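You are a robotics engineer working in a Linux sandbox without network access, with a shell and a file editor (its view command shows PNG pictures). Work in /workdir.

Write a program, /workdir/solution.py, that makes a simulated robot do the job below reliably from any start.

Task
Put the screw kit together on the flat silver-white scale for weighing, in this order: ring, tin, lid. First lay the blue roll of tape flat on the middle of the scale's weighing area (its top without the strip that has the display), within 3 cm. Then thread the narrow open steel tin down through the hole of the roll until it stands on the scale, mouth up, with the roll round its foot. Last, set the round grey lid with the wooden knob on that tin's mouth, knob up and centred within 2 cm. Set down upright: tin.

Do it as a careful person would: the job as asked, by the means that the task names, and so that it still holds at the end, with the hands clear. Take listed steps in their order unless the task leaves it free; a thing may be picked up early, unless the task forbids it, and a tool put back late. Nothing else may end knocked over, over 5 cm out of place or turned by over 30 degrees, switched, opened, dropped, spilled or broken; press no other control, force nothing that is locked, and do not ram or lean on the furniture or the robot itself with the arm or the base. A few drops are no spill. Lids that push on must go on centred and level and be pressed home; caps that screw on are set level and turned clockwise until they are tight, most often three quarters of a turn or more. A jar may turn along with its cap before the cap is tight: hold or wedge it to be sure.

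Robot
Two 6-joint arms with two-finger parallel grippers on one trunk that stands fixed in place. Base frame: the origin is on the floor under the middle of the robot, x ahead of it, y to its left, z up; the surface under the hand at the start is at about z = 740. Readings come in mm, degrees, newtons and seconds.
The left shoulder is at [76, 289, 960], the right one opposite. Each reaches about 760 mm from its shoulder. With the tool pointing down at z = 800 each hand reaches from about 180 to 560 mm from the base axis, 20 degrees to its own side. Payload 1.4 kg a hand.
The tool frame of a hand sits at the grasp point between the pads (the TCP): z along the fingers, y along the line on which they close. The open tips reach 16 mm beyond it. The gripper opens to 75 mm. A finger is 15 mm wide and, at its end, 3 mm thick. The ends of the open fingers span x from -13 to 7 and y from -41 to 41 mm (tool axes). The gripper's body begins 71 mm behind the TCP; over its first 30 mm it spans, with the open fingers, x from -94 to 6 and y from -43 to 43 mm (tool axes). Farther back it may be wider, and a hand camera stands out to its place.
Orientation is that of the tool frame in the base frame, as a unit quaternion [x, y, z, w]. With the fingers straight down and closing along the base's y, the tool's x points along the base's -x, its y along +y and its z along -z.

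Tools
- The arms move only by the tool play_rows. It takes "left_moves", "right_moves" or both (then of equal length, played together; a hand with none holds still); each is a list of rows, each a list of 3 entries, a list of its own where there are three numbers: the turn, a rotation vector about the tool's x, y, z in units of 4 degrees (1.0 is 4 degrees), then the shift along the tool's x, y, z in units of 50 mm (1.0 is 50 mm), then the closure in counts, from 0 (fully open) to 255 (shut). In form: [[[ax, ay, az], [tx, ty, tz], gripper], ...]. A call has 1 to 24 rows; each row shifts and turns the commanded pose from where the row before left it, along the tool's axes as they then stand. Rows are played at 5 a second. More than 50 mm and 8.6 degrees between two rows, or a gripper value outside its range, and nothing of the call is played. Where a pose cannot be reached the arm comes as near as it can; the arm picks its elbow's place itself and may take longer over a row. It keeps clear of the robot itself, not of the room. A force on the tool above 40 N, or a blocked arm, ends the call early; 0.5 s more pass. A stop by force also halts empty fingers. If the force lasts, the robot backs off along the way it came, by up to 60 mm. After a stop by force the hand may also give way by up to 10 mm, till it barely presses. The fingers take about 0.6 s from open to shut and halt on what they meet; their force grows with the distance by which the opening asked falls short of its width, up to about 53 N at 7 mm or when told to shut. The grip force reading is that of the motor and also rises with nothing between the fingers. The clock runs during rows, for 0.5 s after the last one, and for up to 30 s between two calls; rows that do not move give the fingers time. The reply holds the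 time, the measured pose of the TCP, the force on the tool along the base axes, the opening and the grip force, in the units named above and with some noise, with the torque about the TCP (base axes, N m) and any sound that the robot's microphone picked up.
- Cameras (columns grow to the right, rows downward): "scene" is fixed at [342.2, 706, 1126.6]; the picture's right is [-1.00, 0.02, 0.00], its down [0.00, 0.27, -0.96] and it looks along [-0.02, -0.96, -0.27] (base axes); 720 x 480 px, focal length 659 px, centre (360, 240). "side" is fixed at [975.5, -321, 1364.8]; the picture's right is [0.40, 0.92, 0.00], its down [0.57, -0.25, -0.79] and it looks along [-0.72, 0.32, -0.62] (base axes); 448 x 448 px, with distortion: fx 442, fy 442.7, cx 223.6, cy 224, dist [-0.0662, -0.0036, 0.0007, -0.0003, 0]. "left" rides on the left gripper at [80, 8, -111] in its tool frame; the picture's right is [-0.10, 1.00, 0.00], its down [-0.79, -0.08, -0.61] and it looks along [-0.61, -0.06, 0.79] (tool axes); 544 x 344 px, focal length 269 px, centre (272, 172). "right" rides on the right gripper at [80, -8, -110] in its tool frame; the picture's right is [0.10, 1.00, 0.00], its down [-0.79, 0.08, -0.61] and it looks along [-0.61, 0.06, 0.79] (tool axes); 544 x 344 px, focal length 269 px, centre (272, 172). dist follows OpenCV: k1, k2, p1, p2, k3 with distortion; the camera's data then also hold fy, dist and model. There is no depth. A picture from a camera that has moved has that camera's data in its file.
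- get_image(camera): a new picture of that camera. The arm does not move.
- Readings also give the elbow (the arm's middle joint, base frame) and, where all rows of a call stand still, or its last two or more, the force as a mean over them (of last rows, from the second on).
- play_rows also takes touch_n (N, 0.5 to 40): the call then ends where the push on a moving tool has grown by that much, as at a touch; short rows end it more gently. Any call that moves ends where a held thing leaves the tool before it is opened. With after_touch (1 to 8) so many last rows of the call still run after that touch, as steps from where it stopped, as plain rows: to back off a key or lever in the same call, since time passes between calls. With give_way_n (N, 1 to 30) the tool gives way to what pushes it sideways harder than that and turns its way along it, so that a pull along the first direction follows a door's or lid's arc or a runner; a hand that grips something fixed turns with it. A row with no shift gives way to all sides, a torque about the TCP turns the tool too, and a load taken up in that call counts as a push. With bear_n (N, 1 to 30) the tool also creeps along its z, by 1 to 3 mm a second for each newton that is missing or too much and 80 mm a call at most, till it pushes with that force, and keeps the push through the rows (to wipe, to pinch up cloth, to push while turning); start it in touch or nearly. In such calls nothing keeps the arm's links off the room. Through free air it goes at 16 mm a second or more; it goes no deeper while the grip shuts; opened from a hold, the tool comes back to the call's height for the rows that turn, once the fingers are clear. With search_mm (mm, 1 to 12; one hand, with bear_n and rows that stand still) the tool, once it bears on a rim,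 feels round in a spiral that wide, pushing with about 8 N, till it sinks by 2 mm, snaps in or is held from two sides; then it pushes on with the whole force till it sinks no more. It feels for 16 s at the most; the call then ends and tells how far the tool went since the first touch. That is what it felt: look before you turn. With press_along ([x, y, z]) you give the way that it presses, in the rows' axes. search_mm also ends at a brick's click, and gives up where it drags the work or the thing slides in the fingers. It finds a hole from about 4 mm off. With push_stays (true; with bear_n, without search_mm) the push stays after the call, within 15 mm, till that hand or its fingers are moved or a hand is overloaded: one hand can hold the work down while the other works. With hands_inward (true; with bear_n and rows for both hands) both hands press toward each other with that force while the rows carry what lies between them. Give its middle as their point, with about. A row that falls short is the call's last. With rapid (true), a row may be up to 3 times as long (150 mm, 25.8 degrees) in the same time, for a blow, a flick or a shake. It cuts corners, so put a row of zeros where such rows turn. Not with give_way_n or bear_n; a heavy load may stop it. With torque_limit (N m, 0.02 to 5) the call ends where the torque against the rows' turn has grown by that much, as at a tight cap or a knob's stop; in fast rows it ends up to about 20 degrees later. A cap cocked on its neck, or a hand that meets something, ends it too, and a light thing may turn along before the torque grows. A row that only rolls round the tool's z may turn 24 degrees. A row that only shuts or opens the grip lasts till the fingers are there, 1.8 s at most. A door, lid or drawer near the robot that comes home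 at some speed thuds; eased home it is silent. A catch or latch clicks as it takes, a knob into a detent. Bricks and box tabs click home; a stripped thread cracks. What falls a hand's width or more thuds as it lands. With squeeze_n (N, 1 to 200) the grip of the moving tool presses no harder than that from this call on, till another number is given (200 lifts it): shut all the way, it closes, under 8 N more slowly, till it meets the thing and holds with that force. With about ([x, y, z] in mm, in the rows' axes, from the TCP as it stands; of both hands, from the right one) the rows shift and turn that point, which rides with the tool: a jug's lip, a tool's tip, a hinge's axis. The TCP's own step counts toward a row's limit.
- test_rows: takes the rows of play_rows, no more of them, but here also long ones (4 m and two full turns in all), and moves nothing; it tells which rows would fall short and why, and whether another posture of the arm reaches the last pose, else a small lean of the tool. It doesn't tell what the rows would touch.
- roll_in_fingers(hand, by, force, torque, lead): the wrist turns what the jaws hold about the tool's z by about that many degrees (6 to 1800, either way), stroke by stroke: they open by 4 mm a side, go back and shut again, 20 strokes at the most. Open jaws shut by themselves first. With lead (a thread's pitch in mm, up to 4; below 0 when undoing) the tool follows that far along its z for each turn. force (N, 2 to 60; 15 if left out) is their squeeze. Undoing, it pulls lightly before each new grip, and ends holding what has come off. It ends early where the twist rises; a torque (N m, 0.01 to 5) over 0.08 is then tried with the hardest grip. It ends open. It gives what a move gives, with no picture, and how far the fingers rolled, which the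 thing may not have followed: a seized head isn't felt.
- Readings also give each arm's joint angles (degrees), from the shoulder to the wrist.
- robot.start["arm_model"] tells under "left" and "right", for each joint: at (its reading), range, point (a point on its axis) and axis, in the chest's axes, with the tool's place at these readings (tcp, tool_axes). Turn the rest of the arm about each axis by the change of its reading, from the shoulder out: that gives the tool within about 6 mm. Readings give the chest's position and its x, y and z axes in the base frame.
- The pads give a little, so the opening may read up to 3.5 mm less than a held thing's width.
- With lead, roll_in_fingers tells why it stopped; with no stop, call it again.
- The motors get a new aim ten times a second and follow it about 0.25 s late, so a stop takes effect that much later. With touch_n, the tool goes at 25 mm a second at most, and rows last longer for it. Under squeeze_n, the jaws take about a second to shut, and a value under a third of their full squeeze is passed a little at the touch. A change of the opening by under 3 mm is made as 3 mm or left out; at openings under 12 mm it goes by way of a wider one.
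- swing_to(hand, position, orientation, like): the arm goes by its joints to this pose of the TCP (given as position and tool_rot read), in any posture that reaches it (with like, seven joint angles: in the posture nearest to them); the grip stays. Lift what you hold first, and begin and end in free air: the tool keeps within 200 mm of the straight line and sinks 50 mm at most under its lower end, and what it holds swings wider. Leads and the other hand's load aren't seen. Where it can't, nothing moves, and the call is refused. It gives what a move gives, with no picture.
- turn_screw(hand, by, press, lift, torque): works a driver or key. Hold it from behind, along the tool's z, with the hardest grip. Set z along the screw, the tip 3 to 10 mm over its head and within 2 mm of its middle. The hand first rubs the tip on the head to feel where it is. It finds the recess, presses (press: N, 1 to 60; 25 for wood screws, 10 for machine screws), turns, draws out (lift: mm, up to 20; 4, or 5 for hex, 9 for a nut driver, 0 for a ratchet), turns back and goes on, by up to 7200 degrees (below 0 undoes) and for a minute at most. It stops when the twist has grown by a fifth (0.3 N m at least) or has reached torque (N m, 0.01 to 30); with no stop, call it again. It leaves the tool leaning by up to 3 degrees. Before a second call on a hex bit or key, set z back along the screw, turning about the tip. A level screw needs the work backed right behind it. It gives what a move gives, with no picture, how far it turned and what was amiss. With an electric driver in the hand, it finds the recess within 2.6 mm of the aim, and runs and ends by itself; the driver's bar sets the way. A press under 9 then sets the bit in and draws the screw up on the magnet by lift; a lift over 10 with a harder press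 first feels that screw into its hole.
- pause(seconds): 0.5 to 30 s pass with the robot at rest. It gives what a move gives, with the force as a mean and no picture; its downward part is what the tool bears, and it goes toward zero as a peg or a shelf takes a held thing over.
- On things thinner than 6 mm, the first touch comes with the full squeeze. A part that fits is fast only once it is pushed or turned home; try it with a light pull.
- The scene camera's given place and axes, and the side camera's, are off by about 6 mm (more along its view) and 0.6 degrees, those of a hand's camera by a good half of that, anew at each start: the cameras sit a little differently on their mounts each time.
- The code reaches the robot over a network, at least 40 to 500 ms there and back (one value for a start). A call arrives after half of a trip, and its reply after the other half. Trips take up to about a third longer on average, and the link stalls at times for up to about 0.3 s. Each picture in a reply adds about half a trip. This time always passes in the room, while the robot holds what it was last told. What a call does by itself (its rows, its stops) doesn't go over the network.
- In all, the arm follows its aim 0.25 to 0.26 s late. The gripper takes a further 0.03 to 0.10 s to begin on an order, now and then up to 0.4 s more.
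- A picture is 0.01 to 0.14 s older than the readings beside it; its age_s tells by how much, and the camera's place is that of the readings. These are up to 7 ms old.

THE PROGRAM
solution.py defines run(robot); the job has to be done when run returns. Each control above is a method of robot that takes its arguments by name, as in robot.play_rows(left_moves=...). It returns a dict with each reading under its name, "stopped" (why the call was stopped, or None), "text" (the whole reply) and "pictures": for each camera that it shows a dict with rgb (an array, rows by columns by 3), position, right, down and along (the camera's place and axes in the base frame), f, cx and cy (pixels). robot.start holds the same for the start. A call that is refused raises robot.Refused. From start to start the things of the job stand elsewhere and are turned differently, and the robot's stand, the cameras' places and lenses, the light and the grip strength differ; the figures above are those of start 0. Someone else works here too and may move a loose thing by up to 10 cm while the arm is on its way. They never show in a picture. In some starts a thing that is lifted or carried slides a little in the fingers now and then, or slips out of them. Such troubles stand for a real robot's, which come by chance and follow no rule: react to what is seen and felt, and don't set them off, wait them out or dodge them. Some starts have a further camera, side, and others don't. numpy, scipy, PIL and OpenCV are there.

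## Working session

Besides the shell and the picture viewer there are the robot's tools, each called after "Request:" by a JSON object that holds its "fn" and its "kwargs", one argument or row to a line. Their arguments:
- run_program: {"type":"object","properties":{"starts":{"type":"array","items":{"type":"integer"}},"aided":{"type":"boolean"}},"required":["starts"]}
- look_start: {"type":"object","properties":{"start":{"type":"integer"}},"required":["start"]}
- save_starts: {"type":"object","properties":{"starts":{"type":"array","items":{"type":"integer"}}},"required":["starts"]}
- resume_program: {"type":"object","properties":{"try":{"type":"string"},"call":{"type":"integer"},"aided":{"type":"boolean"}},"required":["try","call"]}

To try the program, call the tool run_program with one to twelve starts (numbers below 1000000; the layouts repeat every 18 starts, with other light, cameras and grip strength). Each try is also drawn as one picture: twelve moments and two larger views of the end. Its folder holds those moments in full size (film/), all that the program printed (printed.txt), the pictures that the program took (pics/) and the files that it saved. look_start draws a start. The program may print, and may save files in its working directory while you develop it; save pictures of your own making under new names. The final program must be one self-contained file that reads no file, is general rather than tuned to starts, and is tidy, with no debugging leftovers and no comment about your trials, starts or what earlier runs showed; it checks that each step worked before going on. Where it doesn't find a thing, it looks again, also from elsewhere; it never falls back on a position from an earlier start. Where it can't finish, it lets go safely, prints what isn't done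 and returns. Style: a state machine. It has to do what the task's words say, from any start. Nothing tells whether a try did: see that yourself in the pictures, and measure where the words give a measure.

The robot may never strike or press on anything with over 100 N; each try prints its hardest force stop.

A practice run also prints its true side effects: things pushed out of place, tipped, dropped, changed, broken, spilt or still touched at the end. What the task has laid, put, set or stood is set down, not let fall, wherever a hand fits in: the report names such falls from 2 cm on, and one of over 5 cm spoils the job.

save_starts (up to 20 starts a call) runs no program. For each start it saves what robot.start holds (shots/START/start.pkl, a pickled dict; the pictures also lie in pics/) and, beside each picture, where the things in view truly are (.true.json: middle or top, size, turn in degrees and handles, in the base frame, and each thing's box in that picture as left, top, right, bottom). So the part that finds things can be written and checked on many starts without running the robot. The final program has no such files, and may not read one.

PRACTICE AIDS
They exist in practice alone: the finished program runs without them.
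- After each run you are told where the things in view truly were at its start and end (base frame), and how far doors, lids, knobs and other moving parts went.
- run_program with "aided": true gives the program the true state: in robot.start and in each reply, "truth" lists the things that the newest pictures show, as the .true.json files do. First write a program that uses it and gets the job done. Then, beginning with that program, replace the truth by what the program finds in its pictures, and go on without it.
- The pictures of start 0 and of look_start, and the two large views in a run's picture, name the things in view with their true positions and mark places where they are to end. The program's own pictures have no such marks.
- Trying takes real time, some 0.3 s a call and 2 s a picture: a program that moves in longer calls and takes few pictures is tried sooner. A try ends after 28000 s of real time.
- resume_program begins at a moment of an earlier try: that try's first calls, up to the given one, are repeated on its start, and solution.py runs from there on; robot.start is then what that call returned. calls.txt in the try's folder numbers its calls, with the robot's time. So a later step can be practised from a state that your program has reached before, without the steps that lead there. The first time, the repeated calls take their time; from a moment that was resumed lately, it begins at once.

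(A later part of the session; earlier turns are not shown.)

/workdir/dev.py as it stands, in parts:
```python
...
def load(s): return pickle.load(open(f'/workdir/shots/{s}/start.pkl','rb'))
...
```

```bash
cd /workdir && cat src/e_arm.py src/f_world.py
```

```text
# ---------------------------------------------------------------- arms

JOINTS = [0, 1, 3, 4, 5, 6]
SAG = np.radians([0, 1.2, -1.2, 1.2, 0, 0])
OFFSETS = np.radians([0.9, 1.0, 1.2, 1.8, 2.0, 2.8])
PLAY = np.array([0.45, 0.15, 0.2, 0.3, 0.45, 0.45])
OPEN = 75.0


def tool_turn(direction, pitch):
    """Fingers that close level and lean by pitch from straight down toward a direction (degrees)."""
    return yaw(direction) @ turn([0, np.radians(180 - pitch), 0])


class Halted(Exception):
    """A move was stopped or refused."""


class Arm:
    """One arm: its kinematics, its moves, and how far its hand truly lies from where it is read."""

    def __init__(self, robot, side):
        self.robot, self.side = robot, side
        self.sign = 1 if side == "left" else -1
        model = robot.start["arm_model"][side]
        chest = Pose(robot.start["chest position"], np.array(robot.start["chest axes"]).T)
        self.home = np.radians(model["at"])[JOINTS]
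        self.limits = np.radians(model["range"])[JOINTS]
        self.points = chest.out(np.array(model["point"])[JOINTS])
        self.axes = unit(np.array(model["axis"])[JOINTS] @ chest.R.T)
        self.tool = chest * Pose(model["tcp"], Rotation.from_matrix(np.array(model["tool_axes"]).T).as_matrix())
        self.span = np.linalg.norm(np.diff(self.points[1:4], axis=0), axis=1).sum()
        self.note(robot.start)
        self.command = self.reading
        self.in_step, self.slack = True, np.zeros(6)
        self.opening = self.width
        self.given_mount = self.reading.inverse() * picture_pose(robot.start["pictures"][side])
        self.mount, self.mount_quality = self.given_mount, 0.6
        self.bias, self.bias_q = np.r_[SAG, np.zeros(6)], self.q
        self.bias_cov = block_diag(np.diag(OFFSETS ** 2), spread(1.5, 0.3))

    def note(self, reply):
        self.reading = Pose(reply[self.side + "_position"],
                            Rotation.from_quat(reply[self.side + "_tool_rot"]).as_matrix())
        self.q = self.inverse(self.reading, np.radians(reply[self.side + "_joint angles"])[JOINTS])[0]
        self.width = reply[self.side + "_width"]

    def note_camera(self, picture):
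        self.reading = picture_pose(picture) * self.given_mount.inverse()
        self.q = self.inverse(self.reading, self.q)[0]

    @property
    def pose(self):
        """Where the hand truly is; the bias holds six joint offsets and a small rest at the hand."""
        return self.forward(self.q + self.bias[:6])[0].moved(self.bias[6:9], self.bias[9:])

    def angles_for(self, pose, q):
        """The readings of the joints with which the hand truly has this pose, and the miss in mm."""
        q, miss = self.inverse(pose.moved(-self.bias[6:9], -self.bias[9:]), q + self.bias[:6])
        return q - self.bias[:6], miss

    def doubt(self):
        """The covariance of the bias by now, and how the bias moves the hand."""
        moved = np.degrees(np.abs(self.q - self.bias_q))
        joints = np.minimum(0.02 + 0.3 * moved, PLAY) + min(0.012 * moved.max(), 0.6) + 0.05 * min(moved.max(), 2)
        rest = spread(min(0.05 + 0.1 * moved.max(), 1.5), min(0.01 + 0.02 * moved.max(), 0.3))
        tool, points, axes = self.forward(self.q + self.bias[:6])
        effect = np.hstack([np.hstack([np.cross(axes, tool.p - points), axes]).T, np.eye(6)])
        return self.bias_cov + block_diag(np.diag(np.radians(joints) ** 2), rest), effect

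    def pose_cov(self):
        cov, effect = self.doubt()
        return effect @ cov @ effect.T

    def seen_at(self, pose, pose_cov):
        cov, effect = self.doubt()
        before = effect @ cov @ effect.T
        gain = np.linalg.solve(before, effect @ cov).T
        for _ in range(2):
            self.bias = self.bias + gain @ pose.minus(self.pose)
        self.bias_cov, self.bias_q = cov - gain @ (before - pose_cov) @ gain.T, self.q

    def forward(self, q):
        """The tool's pose, and a point and the axis of each joint."""
        frame, points, axes = Pose(), [], []
        for point, axis, angle in zip(self.points, self.axes, q - self.home):
            points.append(frame.out(point))
            axes.append(frame.R @ axis)
            R = turn(axis * angle)
            frame = frame * Pose(point - R @ point, R)
        return frame * self.tool, np.array(points), np.array(axes)

    def inverse(self, pose, q):
        """The joint angles that come nearest to a pose, and by how many mm they miss it."""
        for _ in range(40):
            tool, points, axes = self.forward(q)
            miss = pose.minus(tool) * [1, 1, 1, 200, 200, 200]
            if np.linalg.norm(miss) < 0.02:
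                break
            J = np.hstack([np.cross(axes, tool.p - points), 200 * axes])
            step = np.linalg.solve(J @ J.T + (4 + 5 * np.linalg.norm(miss)) * np.eye(6), J @ miss)
            q = np.clip(q + step * min(1, 0.4 / np.abs(step).max()), *self.limits.T)
        return q, float(np.linalg.norm(miss))

    def room(self, pose, q):
        """Joint angles for a true pose, the reach that is left (mm) and the least turn left in a joint (degrees)."""
        q, miss = self.angles_for(pose, q)
        points = self.forward(q)[1]
        reach = self.span - np.linalg.norm(points[3] - points[1]) - miss
        return q, reach, np.degrees(min((q - self.limits[:, 0]).min(), (self.limits[:, 1] - q).min())) - miss

    def row(self, start, end):
        closure = 255 * (1 - self.opening / OPEN)
        return [(np.degrees(turn_of(start.R.T @ end.R)) / 4).tolist(), (start.into(end.p) / 50).tolist(),
                float(np.clip(closure, 0, 255))]

    def play(self, commands, **options):
        """Commands these poses, one a row."""
        poses = [self.command]
        for pose in commands:
            step, last = pose.minus(poses[-1]), poses[-1]
            count = int(max(np.linalg.norm(step[:3]) / 48, np.degrees(np.linalg.norm(step[3:])) / 8)) + 1
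            poses += [last.toward(pose, (i + 1) / count) for i in range(count)]
        for first in range(0, len(poses) - 1, 24):
            part = poses[first:first + 25]
            rows = [self.row(a, b) for a, b in zip(part, part[1:])]
            try:
                reply = self.robot.play_rows(**{self.side + "_moves": rows}, **options)
            except self.robot.Refused as refusal:
                raise Halted(f"the {self.side} arm was refused a move: {refusal}") from refusal
            self.note(reply)
            self.command = part[-1]
            if reply["stopped"]:
                self.command, self.in_step, self.slack = self.reading, False, np.zeros(6)
                raise Halted(f"the {self.side} arm {reply['stopped']}")

    def dead_band(self, q):
        """How far friction lets each joint trail its command; at the shoulder this grows with the reach."""
        points = self.forward(q)[1]
        return np.radians([0.18, max(0.3, 0.0019 * flat(points[3] - points[1])), 0.4, 0.3, 0.2, 0.28])

    def follow(self, waypoints, speed):
        """Goes through true poses at up to this speed (mm/s); each joint is led by its dead band."""
        poses = [self.pose, *waypoints]
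        steps = np.array([b.minus(a) for a, b in zip(poses, poses[1:])])
        lengths = np.maximum(np.linalg.norm(steps[:, :3], axis=1), 240 * np.linalg.norm(steps[:, 3:], axis=1)) + 1e-6
        ends = np.cumsum(lengths)
        count = int(ends[-1] / (0.2 * speed) * 1.3) + 1
        ease = np.minimum(1, np.minimum(np.arange(count) + 1, np.arange(count, 0, -1)) / (0.25 * count + 1))
        q, travel, commands = self.q, np.zeros(6), []
        sag = np.clip(self.inverse(self.command, q)[0] - q - self.slack, -0.03, 0.03)
        for at in np.cumsum(ease) / ease.sum() * ends[-1]:
            i = min(np.searchsorted(ends, at), len(ends) - 1)
            before, q = q, self.angles_for(poses[i].toward(poses[i + 1], 1 - (ends[i] - at) / lengths[i]), q)[0]
            way = np.sign(q - before)
            travel = np.where(way == np.sign(travel), travel, 0) + q - before
            self.slack = np.where(np.abs(travel) > np.radians(0.06), way * self.dead_band(q), self.slack)
            commands.append(self.forward(q + sag + self.slack)[0])
        start = self.q
        self.play(commands)
        event("follow", self.side, start, q, sag + self.slack, self.q)
        trace("        move", np.round(poses[-1].p - poses[0].p).astype(int), "err", self.pose.p - poses[-1].p, "sag", np.degrees(sag))

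    def settle(self, pose, within, speed=40, tries=3):
        """Goes to a true pose and corrects until the readings are within so many mm of it."""
        for _ in range(tries):
            if np.linalg.norm(pose.minus(self.pose) * [1, 1, 1, 60, 60, 60]) < within:
                return
            self.follow([pose], speed)

    def grip(self, opening, **options):
        self.opening = opening
        self.play([self.command] * 4, **options)

    def get_in_step(self):
        """After a stop the commanded pose is only roughly known; in free air this sets it anew."""
        if not self.in_step:
            angles = np.insert(np.degrees(self.q), 2, 0.0).tolist()
            target = self.reading
            try:
                self.note(self.robot.swing_to(hand=self.side, position=target.p.tolist(), like=angles,
                                              orientation=Rotation.from_matrix(target.R).as_quat().tolist()))
            except self.robot.Refused:
                return
            self.command, self.in_step = target, True

    def hand_hulls(self):
        """Convex pieces of the hand with its wrist and camera, in the tool's frame."""
        box = np.array([(x, y, z) for x in (-1, 1) for y in (-1, 1) for z in (-1, 1)], float)
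        return [*Fingers(self.width).hulls(), box * [32, 32, 50] + [-43, 0, -150],
                box * [50, 5, 5] + [35, 8 * self.sign, -123], box * [16, 13, 16] + [89, 8 * self.sign, -123]]

    def link_balls(self, q):
        """Balls (centre, radius) that fill the upper arm, the forearm and the wrist."""
        points = self.forward(q)[1]
        wrist = points[5] - unit(points[5] - points[3]) * 30
        chain = [points[1], points[2], points[3], wrist, points[4]]
        return np.array([[*(a + (b - a) * t), 36] for a, b in zip(chain, chain[1:])
                         for t in np.linspace(0, 1, int(np.linalg.norm(b - a) / 40) + 2)])


# ---------------------------------------------------------------- what is where

STANDING = spread([4, 4, 0.3], [0.1, 0.1, 1.5])
LOOSE = spread(5, [4, 4, 0.1])
LEVELS = (TABLE_Z, TABLE_Z + SCALE.height)
SHAPES = (ROLL, TIN, LID, SCALE)


def reaches_for(view, thing):
    """Search distances (pixels) that begin wide enough for what is unknown of the camera and the thing."""
    lever = thing.pose.p - view.camera.pose.p
    doubt = np.sqrt(np.diag(carried_over(view.camera.cov, lever) + thing.cov)[:3].mean())
    return np.clip(3 * doubt * view.focal[0] / np.linalg.norm(lever), 10, 50), 6, 4, 3, 2


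class World:
    """Keeps the poses of the things, the fixed cameras and the hands up to date from pictures."""

    def __init__(self, robot, arms):
        self.robot, self.arms = robot, arms
        self.fixed = {name: Estimate(picture_pose(picture), spread(7, 0.7))
                      for name, picture in robot.start["pictures"].items() if name not in arms}
        self.things = {}
        self.seen = {shape: [] for shape in SHAPES}
        self.holder = self.held = self.grip = None

    def pose(self, shape):
        return self.holder.pose * self.grip if shape is self.held else self.things[shape].pose

    def others(self, shape):
        return [thing for other, thing in self.things.items() if other is not shape]

    def put(self, shape, pose):
        """Notes where a thing rests; flat on the table or on the scale if it is as good as that."""
        level = min(LEVELS, key=lambda z: abs(z - pose.p[2]))
        if pose.tilt() < 2.5 and abs(pose.p[2] - level) < 2.5:
            R = yaw(azimuth(pose.R[:, 0])) if shape is SCALE else None
            self.things[shape] = Estimate(Pose([*pose.p[:2], level], R), STANDING, shape)
        else:
            self.things[shape] = Estimate(pose if shape is SCALE else pose.leaning(), LOOSE, shape)

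    def pick(self, arm, shape, pose):
        event("pick", arm.side, shape.name, arm.pose.inverse() * pose)
        self.holder, self.held, self.grip = arm, shape, arm.pose.inverse() * pose
        del self.things[shape]

    def let_go(self, pose=None):
        """The held thing now rests at this pose, or it is not known where."""
        event("drop", pose)
        if pose:
            self.put(self.held, pose)
        self.holder = self.held = self.grip = None

    # ------------------------------------------------------------ looking

    def take_pictures(self):
        return {name: self.robot.get_image(camera=name)["pictures"][name] for name in (*self.fixed, *self.arms)}

    @staticmethod
    def calibrate_mount(arm, picture):
        """Finds from the fingers in its picture where a hand's camera truly sits."""
        view = View(arm.side, picture, Estimate(arm.given_mount, spread(4, 0.4)))
        fingers = Estimate(Pose(), spread(0.01, 0.001), Fingers(arm.width))
        quality = fit([(view, fingers)], (24, 8, 6, 4, 3, 2))[0].quality()
        trace("mount", arm.side, view.camera.pose.minus(arm.given_mount)[:3], round(quality, 2))
        if quality > arm.mount_quality:
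            arm.mount, arm.mount_quality = view.camera.pose, quality

    def view(self, name, picture):
        own = self.arms.get(name)
        if own:
            pose = own.pose * own.mount
            camera = Estimate(pose, carried_over(own.pose_cov(), pose.p - own.pose.p))
        else:
            camera = Estimate(self.fixed[name].pose, self.fixed[name].cov + spread(0.1, 0.01))
        view = View(name, picture, camera)
        for arm in self.arms.values():
            if arm is own:
                for hull in Fingers(arm.width).hulls():
                    view.cover(arm.mount.into(hull), 0.7)
                continue
            for hull in arm.hand_hulls():
                view.cover(camera.pose.into(arm.pose.out(hull)), 3)
            for ball in arm.link_balls(arm.q):
                view.cover(camera.pose.into(ball[:3]) + circle("any", ball[3], 0, 10)[1], 3)
        return view

    def expected(self):
        things = {shape: thing.copy() for shape, thing in self.things.items()}
        if self.held:
            pose = self.pose(self.held).leaning()
            cov = LOOSE + carried_over(self.holder.pose_cov(), pose.p - self.holder.pose.p)
            things[self.held] = Estimate(pose, cov, self.held)
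        return things

    @staticmethod
    def is_borne(thing, things):
        if thing.shape is SCALE or SCALE not in things:
            return True
        inset = (SCALE.half - np.abs(things[SCALE].pose.into(thing.pose.p)[:2])).min()
        return inset > -10 if thing.pose.p[2] > np.mean(LEVELS) else inset < 0

    def track(self, guess, views, others):
        """In each view the best match near the guess; a held thing may also have slid down in the fingers."""
        def near(pose):
            thing = Estimate(pose, guess.prior_cov, guess.shape)
            return [trial(view, thing, reaches_for(view, thing), others) for view in views]

        tried = near(guess.pose)
        if guess.shape is self.held and np.median([m.quality() for m in tried if m.seen() > 0.3] or 0) < 0.72:
            tried = max([tried] + [near(guess.pose.moved(-UP * slide)) for slide in (15, 30)], key=total_merit)
        lead = max(tried, key=merit)
        if merit(lead) > 0 and np.linalg.norm(lead.thing.pose.p - guess.pose.p) > 8:
            tried = [max(pair, key=merit) for pair in zip(tried, near(lead.thing.pose))]
        return tried

    def sight(self, shape, views, things):
        """The matches of one thing: near where it is expected, else upright anywhere, else askew."""
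        guess = things.get(shape)
        others = [thing for other, thing in things.items() if other is not shape]
        found, in_view = [[] for _ in views], len(views)
        if guess:
            tried = self.track(guess, views, others)
            found = [[m] if merit(m) > 0 else [] for m in tried]
            in_view = sum(m.seen() > 0.45 and m.key_seen > 0.3 for m in tried)
            trace("   ", shape.name, *(f"{m.view.name}:{m.quality():.2f}/{m.seen():.2f}" for m in tried))
        near = best = best_agreeing(found)

        def is_sure(matches):
            return not in_view or total_merit(matches) >= 0.15 and 2 * len(matches) >= in_view

        if not is_sure(best) and shape is not self.held:
            for foot_z in LEVELS[:1 if shape is SCALE or SCALE not in things else 2]:
                for view, matches in zip(views, found):
                    matches += [m for m in search(view, shape, foot_z, others) if self.is_borne(m.thing, things)]
            best = best_agreeing(found)
            trace("    searched", shape.name, *(f"{m.view.name}:{merit(m):.2f}" for m in best))
        if not is_sure(best) and shape is not SCALE:
            places = ([guess.pose] if guess else []) + ([] if shape is self.held else likely_places(views, shape))
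            best = max(best, search_askew(views, shape, places, others), key=total_merit)
            trace("    askew", shape.name, *(f"{m.view.name}:{merit(m):.2f}" for m in best))
        if total_merit(best) >= 0.25:
            return best
        return near if total_merit(near) >= 0.1 else []

    def look(self, pictures=None):
        """Takes a picture with each camera and fits all things, cameras and hands to them together."""
        pictures = pictures or self.take_pictures()
        for side, arm in self.arms.items():
            arm.note_camera(pictures[side])
            if arm.mount_quality < 0.93 and arm.width > OPEN - 2:
                self.calibrate_mount(arm, pictures[side])
        views = [self.view(name, picture) for name, picture in pictures.items()]
        things, matches = self.expected(), []
        for shape in SHAPES:
            found = self.sight(shape, views, things)
            if found:
                things[shape] = min(found, key=lambda m: np.trace(m.thing.cov[:3, :3])).thing.copy()
                matches += adopt(found, views, things[shape])
                solve(matches, 30)
                solve(matches, 2)
        pairs = [(m.view, m.thing) for m in matches]
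        if pairs:
            pairs += self.glimpses(pairs, things)
            matches = fit(pairs, (4, 3, 2), list(things.values()))
        self.keep(pairs, things)
        trace_look(self, views, matches)

    @staticmethod
    def glimpses(pairs, things):
        """Further pairs of a view and a thing of which a small part shows right where it should."""
        more = []
        for view in dict.fromkeys(view for view, _ in pairs):
            for thing in things.values():
                if (view, thing) not in pairs:
                    others = [other for other in things.values() if other is not thing]
                    if trial(view, Estimate(thing.pose, thing.cov, thing.shape), (4, 3, 2), others).quality() > 0.65:
                        more.append((view, thing))
        return more

    def keep(self, pairs, things):
        for view in dict.fromkeys(view for view, _ in pairs):
            if view.name in self.arms:
                arm = self.arms[view.name]
                pose = view.camera.pose * arm.mount.inverse()
                arm.seen_at(pose, carried_over(view.camera.cov, pose.p - view.camera.pose.p))
            else:
                self.fixed[view.name] = view.camera
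        for shape in SHAPES:
            self.seen[shape] = [view.name for view, thing in pairs if thing.shape is shape]
            if self.seen[shape] and shape is self.held:
                self.grip = self.holder.pose.inverse() * things[shape].pose
            elif self.seen[shape]:
                self.put(shape, things[shape].pose)
```

```bash
cd /workdir && cat src/g_plan.py; cat src/z_dev.py
```

```text
# ---------------------------------------------------------------- planning

BEAM = (Pose([0, 0, 827]), np.array([172.0, 435.0, 32.0]))
BARRED = 10.0


def box_gap(points, pose, half):
    d = np.abs(pose.into(points)) - half
    return np.linalg.norm(np.maximum(d, 0), axis=1) + np.minimum(d.max(1), 0)


def thing_gap(points, thing):
    if thing.shape is SCALE:
        return box_gap(points, thing.pose, np.r_[SCALE.half, SCALE.height + 2])
    local, gaps = thing.pose.into(points), []
    for _, outer, low, high in thing.shape.tubes:
        d = np.c_[np.hypot(local[:, 0], local[:, 1]) - outer, np.maximum(local[:, 2] - high, low - local[:, 2])]
        gaps.append(np.linalg.norm(np.maximum(d, 0), axis=1) + np.minimum(d.max(1), 0))
    return np.min(gaps, axis=0)


def finger_balls(opening):
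    sections = [(12, -4, 3), (0, -14, 4), (-15, -24, 7), (-30, -36, 13), (-45, -48, 19), (-62, -70, 23)]
    return np.array([(x, s * (opening + thick) / 2, z, max(3, thick / 2))
                     for z, back, thick in sections for x in (4, back) for s in (-1, 1)], float)


def body_balls(arm):
    body = [(x, y, -84, 16) for x in (-8, -45, -80) for y in (-45, -15, 15, 45)]
    stalk = [(x, 8 * arm.sign, -123, 6) for x in (15, 35, 55)]
    wrist = [(-43, 0, z, 34) for z in (-130, -165)]
    return np.array(body + stalk + wrist + [(89, 8 * arm.sign, -123, 14)], float)


def placed(pose, balls):
    return np.c_[pose.out(balls[:, :3]), balls[:, 3]]


def held_balls(shape, grip):
    points = np.vstack([circle("any", shape.radius, h, 16)[1] for h in (0, shape.tubes[0][3])] + [[[0, 0, 0]]])
    return np.c_[grip.out(points), np.zeros(len(points))]


def gap(balls, things, floor=TABLE_Z):
    """The least distance from these balls to the things, the robot's beam and a floor."""
    gaps = [thing_gap(balls[:, :3], thing) for thing in things] + [box_gap(balls[:, :3], *BEAM), balls[:, 2] - floor]
    return float((np.min(gaps, axis=0) - balls[:, 3]).min())


def arm_balls(arm, pose, q):
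    return np.vstack([placed(pose, np.vstack([finger_balls(OPEN), body_balls(arm)])), arm.link_balls(q)])


def gap_between(a, b):
    return float((np.linalg.norm(a[:, None, :3] - b[None, :, :3], axis=2) - a[:, 3:] - b[:, 3]).min())


class Grasp:
    """How an arm takes an upright thing: leaning by pitch, from a direction, a roll at its left or right wall."""

    def __init__(self, arm, shape, pitch, wall=0, direction=0.0):
        self.arm, self.shape, self.pitch, self.wall, self.direction = arm, shape, pitch, wall, direction
        tip = -(tool_turn(0, pitch) @ (7, 0, 16))[2]
        knob = tool_turn(0, pitch) @ (0, 0, 8.5)
        self.offset, self.opening, self.back, self.above, self.width = {
            ROLL: ((0, wall * (ROLL.radius + ROLL.hole) / 2, 5 + tip), 52, 25, 45, (13, 28)),
            TIN: ((0, 0, 56), OPEN, 60, 15, (62, 72.5)),
            LID: (UP * LID.knob_waist - knob, 52, 35, 25, (14, 24)),
        }[shape]

    def hand(self, thing, direction=None):
        """The hand's pose that holds a thing at this pose."""
        direction = self.direction if direction is None else direction
        return thing * Pose(yaw(direction) @ self.offset, tool_turn(direction, self.pitch))

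    def ready(self, thing, direction=None):
        """The pose before the last approach, from which the hand's camera sees the thing."""
        direction = self.direction if direction is None else direction
        return self.hand(thing, direction).moved(UP * self.above - heading(direction) * self.back)

    def close_by(self, thing):
        """The pose in which the fingers are just clear of the thing."""
        return self.hand(thing).moved(-27 * heading(self.direction) if self.shape is TIN else 22 * thing.R[:, 2])

    def holds(self):
        return self.width[0] < self.arm.width < self.width[1]


def shortfall(value, enough, least):
    """0 where a margin is ample, 1 at the least that will do, and steeply more below that."""
    return max(0.0, (enough - value) / (enough - least)) ** 2 + (BARRED if value < least else 0)


class Planner:
    def __init__(self, world):
        self.world = world

    def idle_balls(self, arm):
        other = next(a for a in self.world.arms.values() if a is not arm)
        return arm_balls(other, other.pose, other.q)

    def pose_cost(self, grasp, poses, idle):
        arm, things, cost, q = grasp.arm, self.world.others(grasp.shape), 0.0, grasp.arm.home
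        for pose in poses:
            q, reach, joints = arm.room(pose, q)
            cost = max(cost, shortfall(reach, 40, 3) + shortfall(joints, 20, 4)
                       + shortfall(gap(placed(pose, body_balls(arm)), things), 25, 6)
                       + shortfall(gap(placed(pose, finger_balls(grasp.opening)), things, TABLE_Z - 10), 10, 2)
                       + shortfall(gap(arm.link_balls(q)[6:], things), 40, 10)
                       + shortfall(gap_between(arm_balls(arm, pose, q), idle), 70, 25))
        return cost

    def best_direction(self, grasp, foot, poses_for, widest):
        """The cost and the direction of the best way to come at a place."""
        radial, idle = azimuth(foot - grasp.arm.points[0]), self.idle_balls(grasp.arm)
        best = (np.inf, radial)
        for aside in sorted(range(-widest, widest + 1, 10), key=abs):
            cost = 0.3 * (aside / 45) ** 2
            if cost < best[0]:
                best = min(best, (cost + self.pose_cost(grasp, poses_for(radial + aside), idle), radial + aside))
        return best

    def set_down_direction(self, grasp, goal, hover):
        ends = Pose(goal), Pose(goal + UP * hover)
        return self.best_direction(grasp, goal, lambda d: [grasp.hand(end, d) for end in ends], 30)

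    def choose(self, shape, goal, hover, failed):
        """The grasp with which one arm best takes the thing and sets it down with its foot at the goal."""
        thing, best, best_cost = self.world.pose(shape), None, BARRED
        for arm in self.world.arms.values():
            for pitch in sorted(range(28, 68, 3), key=lambda p: abs(p - 43)):
                for wall in ((-1, 1) if shape is ROLL else (0,)):
                    grasp = Grasp(arm, shape, pitch, wall)
                    cost = 0.1 * ((pitch - 43) / 15) ** 2 + sum(
                        0.6 * (g.arm is arm and g.shape is shape and g.wall == wall) / (1 + abs(g.pitch - pitch) / 6)
                        for g in failed)
                    if cost < best_cost:
                        cost += self.set_down_direction(grasp, goal, hover)[0]
                    if cost < best_cost:
                        more, grasp.direction = self.best_direction(
                            grasp, thing.p, lambda d: [grasp.hand(thing, d), grasp.ready(thing, d)], 70)
                        if cost + more < best_cost:
                            best, best_cost = grasp, cost + more
        trace("plan", shape.name, goal, best and (best.arm.side, best.pitch, best.wall, round(best.direction), round(best_cost, 2)))
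        return best

    def free_spot(self, shape, near):
        """A place on the table, at or beyond this one as seen from the robot, with room for the thing."""
        balls = held_balls(shape, Pose())
        spots = [np.r_[near[:2] + (x, y), TABLE_Z] for x in (0, 25, 50) for y in range(-125, 126, 25)]
        return max(spots, key=lambda spot: min(gap(placed(Pose(spot), balls), self.world.others(shape), 0), 50)
                   - 0.1 * flat(spot - near))

    def detour(self, start, goal):
        """The hand's poses, if any, by way of which the held thing keeps off the scale's button."""
        world = self.world
        scale, feet = world.pose(SCALE), [pose.out(world.grip.p) for pose in (start, goal)]
        button = scale.out([*SCALE.button, 0])

        def cost(corners):
            legs = list(zip(corners, corners[1:]))
            nearest = min(flat(point - button) for a, b in legs for point in np.linspace(a, b, 40))
            return sum(flat(b - a) for a, b in legs) + 6 * max(0, world.held.radius + 22 - nearest)

        corners = [button + heading(way) * (world.held.radius + 40) for way in range(0, 360, 15)]
        corner = min(corners, key=lambda point: cost([feet[0], point, feet[1]]))
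        if cost(feet) < cost([feet[0], corner, feet[1]]) + 10:
            return []
        first, second = flat(corner - feet[0]), flat(feet[1] - corner)
        pose = start.toward(goal, first / (first + second))
        return [pose.moved((corner - pose.out(world.grip.p)) * [1, 1, 0])]

    def route(self, arm, goal, margin):
        """Waypoints to a pose, lifted as far as it takes to clear what is on the way; a load is kept low."""
        world, corners = self.world, [arm.pose, goal]
        balls, things = np.vstack([finger_balls(arm.opening), body_balls(arm)]), list(world.things.values())
        if world.holder is arm:
            balls = np.vstack([balls, held_balls(world.held, world.grip)])
            corners[1:1] = self.detour(*corners)
        line = corners[:1]
        for a, b in zip(corners, corners[1:]):
            count = int(max(flat(b.p - a.p), 200 * np.linalg.norm(b.minus(a)[3:])) / 15) + 1
            line += [a.toward(b, (i + 1) / count) for i in range(count)]
        heights = np.array([pose.p[2] for pose in line])
        if world.holder is arm:
            heights[1:-1] = min(heights[0], heights[-1])
        for i, pose in enumerate(line):
            lifted = (Pose([*pose.p[:2], z], pose.R) for z in heights[i] + np.arange(0, 200, 4))
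            heights[i] = next((p.p[2] for p in lifted if gap(placed(p, balls), things, TABLE_Z + 8) >= margin), goal.p[2])
        apart = np.abs(np.subtract.outer(np.arange(len(line)), np.arange(len(line))))
        heights = (heights - 20 * np.maximum(apart - 1, 0)).max(1)
        return [Pose([*pose.p[:2], z], pose.R) for pose, z in zip(line, heights)] + [goal]


# ---------------------------------------------------------------- development only
import pickle, time as _time
np.set_printoptions(precision=1, suppress=True, linewidth=220)
_LOG = []
_TRUTH = {}
_NAMES = {'masking tape': ROLL, 'screw tin': TIN, 'lid': LID, 'bench scale': SCALE}
NO_SIDE = False
_HOOK = []
_COUNT = [0]


_TEXT = []


def trace(*a):
    _TEXT.append(' '.join(map(str, a)))


def event(*a):
    _LOG.append(tuple(('Pose', x.p, x.R) if isinstance(x, Pose) else x for x in a))


def trace_look(world, views, matches):
    _COUNT[0] += 1
    event('look', _COUNT[0], [v.name for v in views], {s: (a.q, a.bias, a.bias_cov) for s, a in world.arms.items()})
    out = f"look#{_COUNT[0]} t={_TRUTH.get('clock', 0):.0f}"
    for sh in SHAPES:
        if sh not in world.things and sh is not world.held:
            continue
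        mid = world.pose(sh).out([0, 0, sh.height / 2])
        out += f" | {sh.name[:4]}{'*' if world.held is sh else ''} {np.round(mid).astype(int)} {world.pose(sh).tilt():.0f} " + ''.join(n[0] if n != 'side' else 'd' for n in world.seen.get(sh, ''))
        if sh in _TRUTH:
            out += f" d{np.round(mid - _TRUTH[sh]['centre']).astype(int)} T{_TRUTH[sh]['tilt']}"
    trace(out)
    trace("     hands", *(f"{s} {a.pose.p} b{np.degrees(a.bias[:6])} {a.bias[6:9]} q{np.round(np.degrees(a.q)).astype(int)} w{a.width}" for s, a in world.arms.items()))
    for h in _HOOK:
        h(world, views, matches)


class _Recorder:
    def __init__(self, robot):
        self._robot, self.Refused = robot, robot.Refused
        self.start = dict(robot.start)
        self._note('start', {}, robot.start)
        if NO_SIDE:
            self.start['pictures'] = {k: v for k, v in self.start['pictures'].items() if k != 'side'}

    def _note(self, name, kw, r):
        slim = dict(r)
        slim['pictures'] = {c: {k: v for k, v in p.items() if k != 'rgb'} for c, p in r.get('pictures', {}).items()}
        _LOG.append(('call', name, kw, slim))
        if 'clock' in r:
            _TRUTH['clock'] = r['clock']
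        if name in ('start', 'get_image'):
            for t in r.get('truth', []):
                if t['name'] in _NAMES:
                    _TRUTH[_NAMES[t['name']]] = t
        if r.get('stopped'):
            trace('STOPPED', r['stopped'])
        if name != 'start' and 'text' in r:
            extra = [l for l in r['text'].split('\n') if not l.startswith(('clock', 'left_', 'right_', 'chest', 'taken', 'left joints allow', 'right joints allow', 'truth'))]
            if extra:
                trace('TEXT', extra)

    def __getattr__(self, name):
        def call(**kw):
            r = getattr(self._robot, name)(**kw)
            self._note(name, kw, r)
            return r
        return call


_run = run


def run(robot):
    try:
        _run(_Recorder(robot))
    finally:
        if getattr(robot, 'replay', False) is not True:
            pickle.dump(_LOG, open('log.pkl', 'wb'))
            open('trace.txt', 'w').write('\n'.join(_TEXT) + '\n')
```

```bash
cd /workdir && cat src/h_job.py; cat t16.py; ls shots runs
```

```text
# ---------------------------------------------------------------- the job

ORDER = (ROLL, TIN, LID)
STEPS = {ROLL: "the roll is not seen lying on the middle of the scale",
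         TIN: "the tin is not seen standing in the roll",
         LID: "the lid is not seen sitting on the tin"}
LID_SEAT = 75.5
RIM = {ROLL: 0.0, TIN: ROLL.height, LID: TIN.height - LID_SEAT}
AIM = {ROLL: 4.0, TIN: 1.6, LID: 3.0}
LIFT = {ROLL: 20.0, TIN: 40.0, LID: 20.0}
CLEARANCE = {ROLL: 18.0, TIN: 40.0, LID: 18.0}
SQUEEZE = 35.0
TRAVEL_Z = 975.0
LOOKOUTS = [(400, 330, -35, 10), (330, 170, 0, 0), (330, 390, -15, 20), (430, 220, -25, 25)]
MOST_PICKS, MOST_SET_DOWNS, MOST_HALTS = 12, 6, 16


class Job:
    """A state machine: each state is a method that returns the next one, or None at the end."""

    def __init__(self, robot):
        self.robot = robot
        self.arms = {side: Arm(robot, side) for side in ("left", "right")}
        self.world = World(robot, self.arms)
        self.planner = Planner(self.world)
        self.first_places = {}
        self.grasp = self.spot = self.direction = None
        self.failed_grasps = []
        self.picks = dict.fromkeys(ORDER, 0)
        self.set_downs = self.hunts = self.halts = 0

    def run(self):
        state = self.survey
        while state:
            trace("==", state.__name__)
            try:
                state = state()
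            except Halted as halt:
                print(f"While in '{state.__name__}', {halt}.")
                self.halts += 1
                state = self.recover if self.halts < MOST_HALTS + 3 else self.abandon

    # ------------------------------------------------------------ goals and checks

    def pan(self):
        return self.world.pose(SCALE).out(SCALE.pan)

    def place_for(self, shape):
        """Where the middle of a thing's foot belongs; the roll's a little nearer if the reach is short."""
        if shape is ROLL:
            way = min((arm.points[0] - self.pan() for arm in self.arms.values()), key=flat) * [1, 1, 0]
            return self.pan() + unit(way) * np.clip(flat(way) - 675, 0, 14)
        if shape is TIN:
            return np.r_[self.world.pose(ROLL).p[:2], LEVELS[1]]
        return self.world.pose(TIN).p + UP * LID_SEAT

    def goal(self):
        return self.place_for(self.grasp.shape) if self.spot is None else self.spot

    def rim(self):
        """How high above its goal the held thing's foot has to pass a rim."""
        return RIM[self.grasp.shape] if self.spot is None else 0.0

    def is_done(self, shape):
        world = self.world
        if not all(s in world.things for s in (SCALE, *ORDER[:ORDER.index(shape) + 1])):
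            return False
        pose = world.pose(shape)
        miss = pose.p - (self.pan() if shape is ROLL else self.place_for(shape))
        threaded = shape is ROLL and self.is_done(TIN)
        allowed = {ROLL: 27 if threaded else 22, TIN: 9, LID: 14}[shape]
        return flat(miss) < allowed and abs(miss[2]) < 6 and pose.tilt() < 6

    def is_seen(self, shape):
        """Whether the last look showed the thing; the tin shows also by the lid that it bears."""
        return bool(self.world.seen[shape]) or shape is TIN and self.is_seen(LID) and self.is_done(LID)

    def in_the_way(self, shape):
        """The uppermost of the later things that lie on or in this one, or at its place."""
        for other in reversed(ORDER[ORDER.index(shape) + 1:]):
            if other in self.world.things:
                there, room = self.world.pose(other).p, shape.radius + other.radius
                if flat(there - self.world.pose(shape).p) < room - 12 or flat(there - self.place_for(shape)) < room:
                    return other
        return None

    # ------------------------------------------------------------ moves that states share

    def park(self, arm, pose=None):
        """Lifts the empty hand and takes it to where its camera overlooks the scale."""
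        if pose is None and SCALE in self.world.things:
            x, y = self.pan()[:2] + (-210, arm.sign * 330)
            pose = Pose([np.clip(x, 360, 470), np.clip(y, -400, 400), TRAVEL_Z], tool_turn(-arm.sign * 60, 35))
        here, pose = arm.pose, pose or self.lookout(arm, 0)
        inward = unit((arm.points[0] - here.p) * [1, 1, 0]) * np.clip(flat(here.p - arm.points[0]) - 560, 0, 90)
        arm.follow([Pose(np.r_[(here.p + inward)[:2], max(here.p[2], TRAVEL_Z - 20)], here.R), pose], 200)
        arm.get_in_step()

    @staticmethod
    def lookout(arm, number):
        x, y, direction, pitch = LOOKOUTS[number % len(LOOKOUTS)]
        return Pose([x, arm.sign * y, TRAVEL_Z], tool_turn(arm.sign * direction, pitch))

    def draw_back(self):
        """Takes the open fingers away from round a thing."""
        arm = self.grasp.arm
        back = -unit(arm.pose.R[:, 2] * [1, 1, 0])
        away = {ROLL: UP * 50, TIN: UP * 35 + back * 60, LID: UP * 40 + back * 30}[self.grasp.shape]
        arm.follow([arm.pose.moved(away)], 50)

    def hand_for(self, foot):
        """The hand's pose that holds the thing upright with its foot there; a slight lean is left as it is."""
        world, now = self.world, self.world.holder.pose.R
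        R = world.pose(world.held).leaning().R.T @ now
        R = yaw(self.direction + 90 - azimuth(R[:, 1])) @ R
        if np.linalg.norm(turn_of(R @ now.T)) < np.radians(1.6):
            R = now
        return Pose(foot - R @ world.grip.p, R)

    def look_at_held(self):
        """Looks, and tells the way from the held thing's foot to its goal."""
        self.world.look()
        if not self.grasp.holds():
            raise Halted(f"the {self.grasp.shape.name} left the fingers")
        miss = self.goal() - self.world.pose(self.grasp.shape).p
        trace("miss", miss, round(self.world.pose(self.grasp.shape).tilt(), 1))
        return miss

    # ------------------------------------------------------------ states: finding and choosing

    def survey(self):
        self.world.look(self.robot.start["pictures"])
        if SCALE not in self.world.things:
            return self.hunt
        for arm in self.arms.values():
            self.park(arm)
        return self.decide

    def decide(self):
        world = self.world
        world.look()
        for shape in world.things:
            self.first_places.setdefault(shape, world.pose(shape).p)
        shape = next((s for s in ORDER if not self.is_done(s)), None)
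        if not all(map(self.is_seen, (SCALE, *ORDER[:ORDER.index(shape or LID) + 1]))):
            return self.hunt
        if shape is None or self.halts >= MOST_HALTS:
            return self.report
        if self.hunts:
            self.hunts = 0
            for arm in self.arms.values():
                self.park(arm)
        if not self.plan(shape) and not (shape is TIN and self.plan(ROLL)):
            return self.report
        self.picks[self.grasp.shape] += 1
        return self.approach if self.picks[self.grasp.shape] <= MOST_PICKS else self.report

    def plan(self, shape):
        """Chooses the grasp and the goal for a thing, or first for what is in its way."""
        blocker = self.in_the_way(shape)
        self.spot = self.planner.free_spot(blocker, self.first_places[blocker]) if blocker else None
        goal, rim = (self.spot, 0.0) if blocker else (self.place_for(shape), RIM[shape])
        grasp = self.planner.choose(blocker or shape, goal, rim + 12, self.failed_grasps)
        self.grasp = grasp or self.grasp
        return grasp is not None

    def hunt(self):
        if self.hunts == len(LOOKOUTS):
            return self.report
        for arm in self.arms.values():
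            self.park(arm, self.lookout(arm, self.hunts))
        self.hunts += 1
        return self.decide

    # ------------------------------------------------------------ states: taking

    def approach(self):
        grasp, world = self.grasp, self.world
        arm, planned = grasp.arm, world.pose(grasp.shape)
        arm.opening = grasp.opening
        ready = grasp.ready(planned)
        above = Pose([*ready.p[:2], max(ready.p[2] + 60, 900)], ready.R)
        for waypoints, speed in ((self.planner.route(arm, above, 35), 170), ([ready], 80)):
            arm.follow(waypoints, speed)
            world.look()
            if not world.seen[grasp.shape] or np.linalg.norm(world.pose(grasp.shape).p - planned.p) > 12:
                return self.withdraw
        return self.reach

    def reach(self):
        """Brings the fingers round the thing, as long as the hand's own camera shows where it is."""
        grasp, world = self.grasp, self.world
        arm, shape, planned = grasp.arm, grasp.shape, world.pose(grasp.shape)
        across = np.cross(UP, heading(grasp.direction))
        for pose_for, sideways, within in ((grasp.close_by, 1.5 if shape is TIN else 4, 4.5),
                                           (grasp.hand, 5, 2.5 if shape is LID else 4.5)):
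            if arm.side not in world.seen[shape]:
                self.failed_grasps.append(grasp)
                return self.withdraw
            for _ in range(4):
                arm.settle(pose_for(world.pose(shape)), 1.5, 40, 2)
                world.look()
                if np.linalg.norm(world.pose(shape).p - planned.p) > 12:
                    return self.withdraw
                miss = pose_for(world.pose(shape)).p - arm.pose.p
                trace("miss", yaw(-grasp.direction) @ miss)
                if abs(miss @ across) < sideways and np.linalg.norm(miss - across * (miss @ across)) < within:
                    break
            if np.linalg.norm(miss) > 8:
                self.failed_grasps.append(grasp)
                return self.withdraw
        return self.take

    def take(self):
        grasp, world = self.grasp, self.world
        arm, shape = grasp.arm, grasp.shape
        self.failed_grasps.append(grasp)
        arm.grip(0.0, squeeze_n=SQUEEZE)
        trace("width", arm.width)
        if not grasp.holds():
            arm.grip(grasp.opening)
            return self.withdraw
        self.failed_grasps.remove(grasp)
        pose, across = world.pose(shape), arm.pose.R[:, 1] * [1, 1, 0]
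        world.pick(arm, shape, pose.moved(across * (across @ (arm.pose.p - grasp.hand(pose).p))))
        self.set_downs = 0
        arm.follow([arm.pose.moved(UP * LIFT[shape])], 40)
        self.look_at_held()
        return self.carry

    def withdraw(self):
        self.draw_back()
        self.park(self.grasp.arm)
        return self.decide

    # ------------------------------------------------------------ states: setting down

    def can_set_down(self):
        """Whether the goal is still as it should be and within reach; notes the best way to come at it."""
        earlier = ORDER[:ORDER.index(self.grasp.shape)] if self.spot is None else ()
        cost, self.direction = self.planner.set_down_direction(self.grasp, self.goal(), self.rim() + 12)
        return cost < BARRED and all(map(self.is_done, earlier)) and self.set_downs < MOST_SET_DOWNS

    def carry(self):
        arm, shape = self.grasp.arm, self.grasp.shape
        if not self.can_set_down() and self.spot is None:
            self.spot, self.set_downs = self.planner.free_spot(shape, self.first_places[shape]), 0
            return self.carry
        self.set_downs += 1
        goal = self.goal()
        above = self.hand_for(goal + UP * (self.rim() + CLEARANCE[shape] + 4))
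        arm.follow(self.planner.route(arm, above, CLEARANCE[shape]), 120)
        self.look_at_held()
        return self.carry if flat(self.goal() - goal) > 10 else self.align

    def align(self):
        """Holds the thing upright just above its goal, or above the rim that it has to pass."""
        arm, shape, world = self.grasp.arm, self.grasp.shape, self.world
        rim, goal = self.rim(), self.goal()
        for attempt in range(6):
            lenience = 1 + 0.15 * attempt
            for _ in range(3):
                height = np.clip(world.pose(shape).p[2] - goal[2] - 3, rim + 9, rim + 16)
                arm.follow([self.hand_for(self.goal() + UP * height)], 40)
                if flat(self.goal() - world.pose(shape).p) < AIM[shape] * lenience:
                    break
            miss = self.look_at_held()
            if flat(self.goal() - goal) > 10:
                break
            if world.seen[shape] and flat(miss) < AIM[shape] * lenience and world.pose(shape).tilt() < 2 * lenience:
                return self.lower
        return self.carry if self.set_downs < MOST_SET_DOWNS or self.spot is None else self.lower

    def lower(self):
        """Goes down in steps, and on only where the thing is seen to have passed the rim."""
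        arm, shape, world = self.grasp.arm, self.grasp.shape, self.world
        rim = self.rim()
        for height in (rim - 9, -1, -3, -5) if rim else (-1, -3, -5):
            arm.follow([self.hand_for(self.goal() + UP * height)], 30)
            miss = self.look_at_held()
            if -miss[2] < 2 - 0.8 * min(height, 0) and world.seen[shape]:
                return self.release
            if rim and (-miss[2] > rim - 2.5 or world.pose(shape).tilt() > 7):
                break
        if self.spot is not None:
            return self.release
        arm.follow([arm.pose.moved(UP * (rim + 20 + miss[2]))], 40)
        self.look_at_held()
        return self.carry

    def release(self):
        grasp, world = self.grasp, self.world
        rest = Pose([*world.pose(grasp.shape).p[:2], self.goal()[2]])
        grasp.arm.grip(grasp.opening)
        world.let_go(rest)
        return self.withdraw

    # ------------------------------------------------------------ states: when something went wrong

    def recover(self):
        """After a stop: goes on with a thing that is still held, else gets clear and looks anew."""
        grasp, world = self.grasp, self.world
        if world.held:
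            grasp.arm.grip(0.0)
            if grasp.holds():
                grasp.arm.follow([grasp.arm.pose.moved(UP * 15)], 40)
                self.look_at_held()
                if world.seen[grasp.shape] and np.linalg.norm(
                        grasp.hand(world.pose(grasp.shape).leaning(), azimuth(grasp.arm.pose.R[:, 2])).p
                        - grasp.arm.pose.p) < 15:
                    return self.carry
                self.spot = self.planner.free_spot(grasp.shape, self.first_places[grasp.shape])
                return self.carry
            world.let_go()
        for arm in self.arms.values():
            if not arm.in_step or grasp and arm is grasp.arm:
                if grasp and arm.width > 3:
                    arm.grip(grasp.opening)
                arm.follow([arm.pose.moved(UP * 50)], 50)
                arm.opening = OPEN
                self.park(arm)
        return self.decide

    def abandon(self):
        """The last resort: lowers what is held till it touches, lets go and lifts the hand."""
        arm, world = self.world.holder, self.world
        if arm:
            depth = world.pose(world.held).p[2] - TABLE_Z + 5
            for move in (lambda: arm.play([arm.command.moved(-UP * depth)], touch_n=12),
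                         lambda: arm.grip(self.grasp.opening), self.draw_back):
                with contextlib.suppress(Halted):
                    move()
            world.let_go()
        return self.report

    def report(self):
        missing = [STEPS[shape] for shape in ORDER if not (self.is_done(shape) and self.is_seen(shape))]
        print("Not done: " + "; ".join(missing) + "." if missing else "Done: roll, tin and lid are on the scale.")


def run(robot):
    Job(robot).run()
exec(open('/workdir/dev.py').read())
import time
cams=sys.argv[1].split(',')
for s in map(int,sys.argv[2:]):
    d=load(s);d['pictures']={k:v for k,v in d['pictures'].items() if k in cams};T=start_truth(s)
    class R: start=d
    arms={k:Arm(R,k) for k in('left','right')};w=World(R,arms);t0=time.time();_TEXT.clear()
    w.look(d['pictures'])
    print(s,f'{time.time()-t0:.1f}s',*[(str(w.pose(sh).minus(T[sh])[[0,1,5] if sh is SCALE else [0,1]]*([1,1,57.3] if sh is SCALE else 1))+''.join(n[:2] for n in w.seen[sh])) if sh in w.things else 'NONE' for sh in SHAPES],[l.strip() for l in _TEXT if 'askew' in l or 'searched scale' in l])
runs:
002_start9
003_start0
004_start1
004_start14
004_start4
004_start9
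005_start1
005_start4
006_start2
006_start3
006_start5
006_start6
006_start7
006_start9
007_start10
007_start2
007_start3
007_start6
007_start8
007_start9
008_start18
008_start19
008_start22
008_start23
008_start25
008_start29
008_start30
008_start31
008_start32
008_start33
008_start34
008_start35
009_start29
009_start36
009_start37
009_start38
009_start39
009_start40
009_start41
009_start42
009_start43
009_start44
009_start45
009_start46
replay

shots:
0
1
10
11
12
13
14
15
16
17
2
3
4
5
6
7
8
9
```

```bash
cd /workdir && cat dev.py | head -50; python3 t16.py scene,left,right $(seq 0 17); python3 - <<'E'
import pickle
for s in range(18):
    d=pickle.load(open(f'/workdir/shots/{s}/start.pkl','rb'));print(s,list(d['pictures']),end='; ')
E
```

```text
import glob,json,pickle,sys
for _f in sorted(glob.glob('/workdir/src/[a-z]_*.py')): exec(compile(open(_f).read(),_f,'exec'),globals())
np.set_printoptions(precision=1,suppress=True,linewidth=220)
def load(s): return pickle.load(open(f'/workdir/shots/{s}/start.pkl','rb'))
NAMES={'masking tape':ROLL,'screw tin':TIN,'lid':LID,'bench scale':SCALE}
def truth_things(lst):
    out={}
    for t in lst:
        if t['name'] in NAMES:
            sh=NAMES[t['name']]
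            out[sh]=Pose([*t['centre'][:2],t['foot_top_z'][0]],yaw(t['yaw']+90) if sh is SCALE else None)
    return out
def start_truth(s):
    l=[]
    for f in glob.glob(f'/workdir/shots/{s}/pics/*.true.json'): l+=json.load(open(f))['things']
    return truth_things(l)
def draw(view,matches,k=2,flip=False):
    im=cv2.resize(view.rgb[:,:,::-1].astype(np.uint8),None,fx=k,fy=k,interpolation=cv2.INTER_CUBIC)
    cov=cv2.resize((view.robot_depth<1e5).astype(np.uint8),None,fx=k,fy=k,interpolation=cv2.INTER_NEAREST)
    cs,_=cv2.findContours((cov>0).astype(np.uint8),cv2.RETR_LIST,cv2.CHAIN_APPROX_NONE);cv2.drawContours(im,cs,-1,(255,0,255),1)
    for m in matches:
        if m.view.name!=view.name or not len(m.points):continue
        u=m.view.project(m.thing.pose.out(m.points));g=m.weight*np.exp(-.5*m.errors()**2)
        for p,gg in zip(u,g):
            cv2.circle(im,tuple(np.round(((p+.5)*k-.5)*8).astype(int)),8,(0,255,0) if gg>.5 else (0,0,255),-1,cv2.LINE_AA,3)
    return im[::-1,::-1].copy() if flip else im
def grid(ims,n):
    h=max(i.shape[0] for i in ims);w=max(i.shape[1] for i in ims)
    ims=[cv2.copyMakeBorder(i,0,h-i.shape[0],0,w-i.shape[1],0) for i in ims]
    while len(ims)%n: ims.append(np.zeros_like(ims[0]))
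    return np.vstack([np.hstack(ims[i:i+n]) for i in range(0,len(ims),n)])

def read_pose(d,h): return Pose(d[h+'_position'],Rotation.from_quat(d[h+'_tool_rot']).as_matrix())
def getp(spec):
    o,a,i=spec;v=np.array(getattr(o,a),float);return v[i] if i is not None else float(v)
def setp(spec,x):
    o,a,i=spec
    if i is None:setattr(o,a,x)
    else: v=np.array(getattr(o,a),float);v[i]=x;setattr(o,a,v)
def allpts(m):
    parts=[p for p in m.thing.shape.outline(m.thing.pose.into(m.view.camera.pose.p)) if len(p[1])]
    return np.vstack([p[1] for p in parts])
def shape_step(groups,specs,damp=.3):
    n=len(specs);HS=np.eye(n)*damp;gS=np.zeros(n)
    for matches in groups:
        unknown=list({id(e):e for m in matches for e in (m.thing,m.view.camera)}.values());N=6*len(unknown)
        place={id(e):np.arange(6*i,6*i+6) for i,e in enumerate(unknown)}
        H=np.zeros((N+n,N+n));g=np.zeros(N+n)
        for e in unknown:
            i=place[id(e)];info=np.linalg.inv(e.prior_cov);H[np.ix_(i,i)]+=info;g[i]+=info@e.pose.minus(e.prior)
0 5.7s [-0.4 -1.9]scrile [-0. -2.]scleri [-0.9 -1.9]scrile NONE ['searched scale scene:0.22']
1 5.7s [ 4.8 -0.5]scrile [ 6.3 -0.6]scrile [ 3.4 -1.2]scrile [ 4.5 -1.4 -0.3]scleri ['searched scale scene:0.27 left:0.37']
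2 5.1s [6.  3.3]scrile [7.4 2.7]scrile [5.3 2.8]scri [ 6.1  2.5 -0.2]scrile ['searched scale scene:0.24 right:0.32 left:0.35']
3 4.9s [5.3 6.6]scrile [3.5 6.9]scrile [6.7 5.9]scrile [5.  7.8 0.2]scle ['searched scale scene:0.35']
4 5.3s [ 6.8 -2.5]scrile [ 7.7 -1.8]scleri [ 5.7 -3. ]scrile [ 6.8 -4.5 -0.3]scleri ['searched scale scene:0.30 left:0.22']
5 4.7s [9.3 6.3]scrile [7.3 6.1]scrile [10.4  5.5]scri [8.9 8.8 0.6]scrile ['searched scale scene:0.30 right:0.24']
6 4.7s [12.9 -0. ]scrile [11.3 -0.4]scleri [13.7 -0.2]scrile [12.1  2.5  0.2]scleri ['searched scale scene:0.36 left:0.28']
7 4.6s [ 4.9 -0.1]scrile [ 3.7 -0.1]scrile [5.5 0.1]scrile NONE ['searched scale scene:0.20']
8 4.6s [11.4  1.2]scrile [11.8  0.8]scrile [11.   0.9]scri NONE ['searched scale scene:0.17']
9 5.3s [ 9.5 -0.8]scrile [ 7.8 -0.9]scrile [11.4 -1. ]scrile [9.2 1.6 0.4]scrile ['searched scale scene:0.32']
10 6.2s [-2.7  0.5]scrile [1.  0.8]scleri [-4.4 -0.3]scrile [-2.2 -2.3 -0.7]scrile ['searched scale scene:0.35']
11 5.1s [ 0.6 -4.8]scleri [-1.  -5.3]scle [ 2.5 -3.8]scri [ 0.8 -3.9  0.3]scrile ['searched scale scene:0.24 right:0.36 left:0.29']
12 7.1s [13.3 -0.2]scrile [11.7  0.2]scleri [14.3 -0. ]scri [13.2  2.7  0.7]scrile ['askew tin scene:0.41 left:0.30', 'searched scale scene:0.37 right:0.23']
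13 6.7s [3.6 0.3]scrile [2.1 0.6]scrile [4.5 0.3]scrile [3.  1.5 0.1]scrile ['askew tin scene:0.37 right:0.35 left:0.37', 'searched scale scene:0.32']
14 4.6s [5.3 1.5]scrile [4.5 1.7]scrile [6.4 1. ]rile NONE ['searched scale scene:0.08']
15 4.9s [2.7 0.7]scrile [ 3.2 -0.2]scrile [0.6 1. ]scrile [ 1.8 -0.3 -0.2]scleri ['searched scale scene:0.39 left:0.30']
16 5.3s [-0.4  1.7]scleri [0.4 1.7]scrile [-0.9  1.6]scrile [ 0.   1.1 -0.1]scleri ['searched scale scene:0.37']
17 5.7s [4.  3.6]scrile [2.3 4.6]scrile [5.9 3.1]scrile [4.9 4.7 0.3]scle ['searched scale scene:0.33']
0 ['scene', 'right', 'left', 'side']; 1 ['scene', 'right', 'left', 'side']; 2 ['scene', 'right', 'left', 'side']; 3 ['scene', 'right', 'left', 'side']; 4 ['scene', 'right', 'left', 'side']; 5 ['scene', 'right', 'left', 'side']; 6 ['scene', 'right', 'left', 'side']; 7 ['scene', 'right', 'left', 'side']; 8 ['scene', 'right', 'left', 'side']; 9 ['scene', 'right', 'left', 'side']; 10 ['scene', 'right', 'left', 'side']; 11 ['scene', 'right', 'left', 'side']; 12 ['scene', 'right', 'left', 'side']; 13 ['scene', 'right', 'left', 'side']; 14 ['scene', 'right', 'left', 'side']; 15 ['scene', 'right', 'left', 'side']; 16 ['scene', 'right', 'left', 'side']; 17 ['scene', 'right', 'left', 'side']; 
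```

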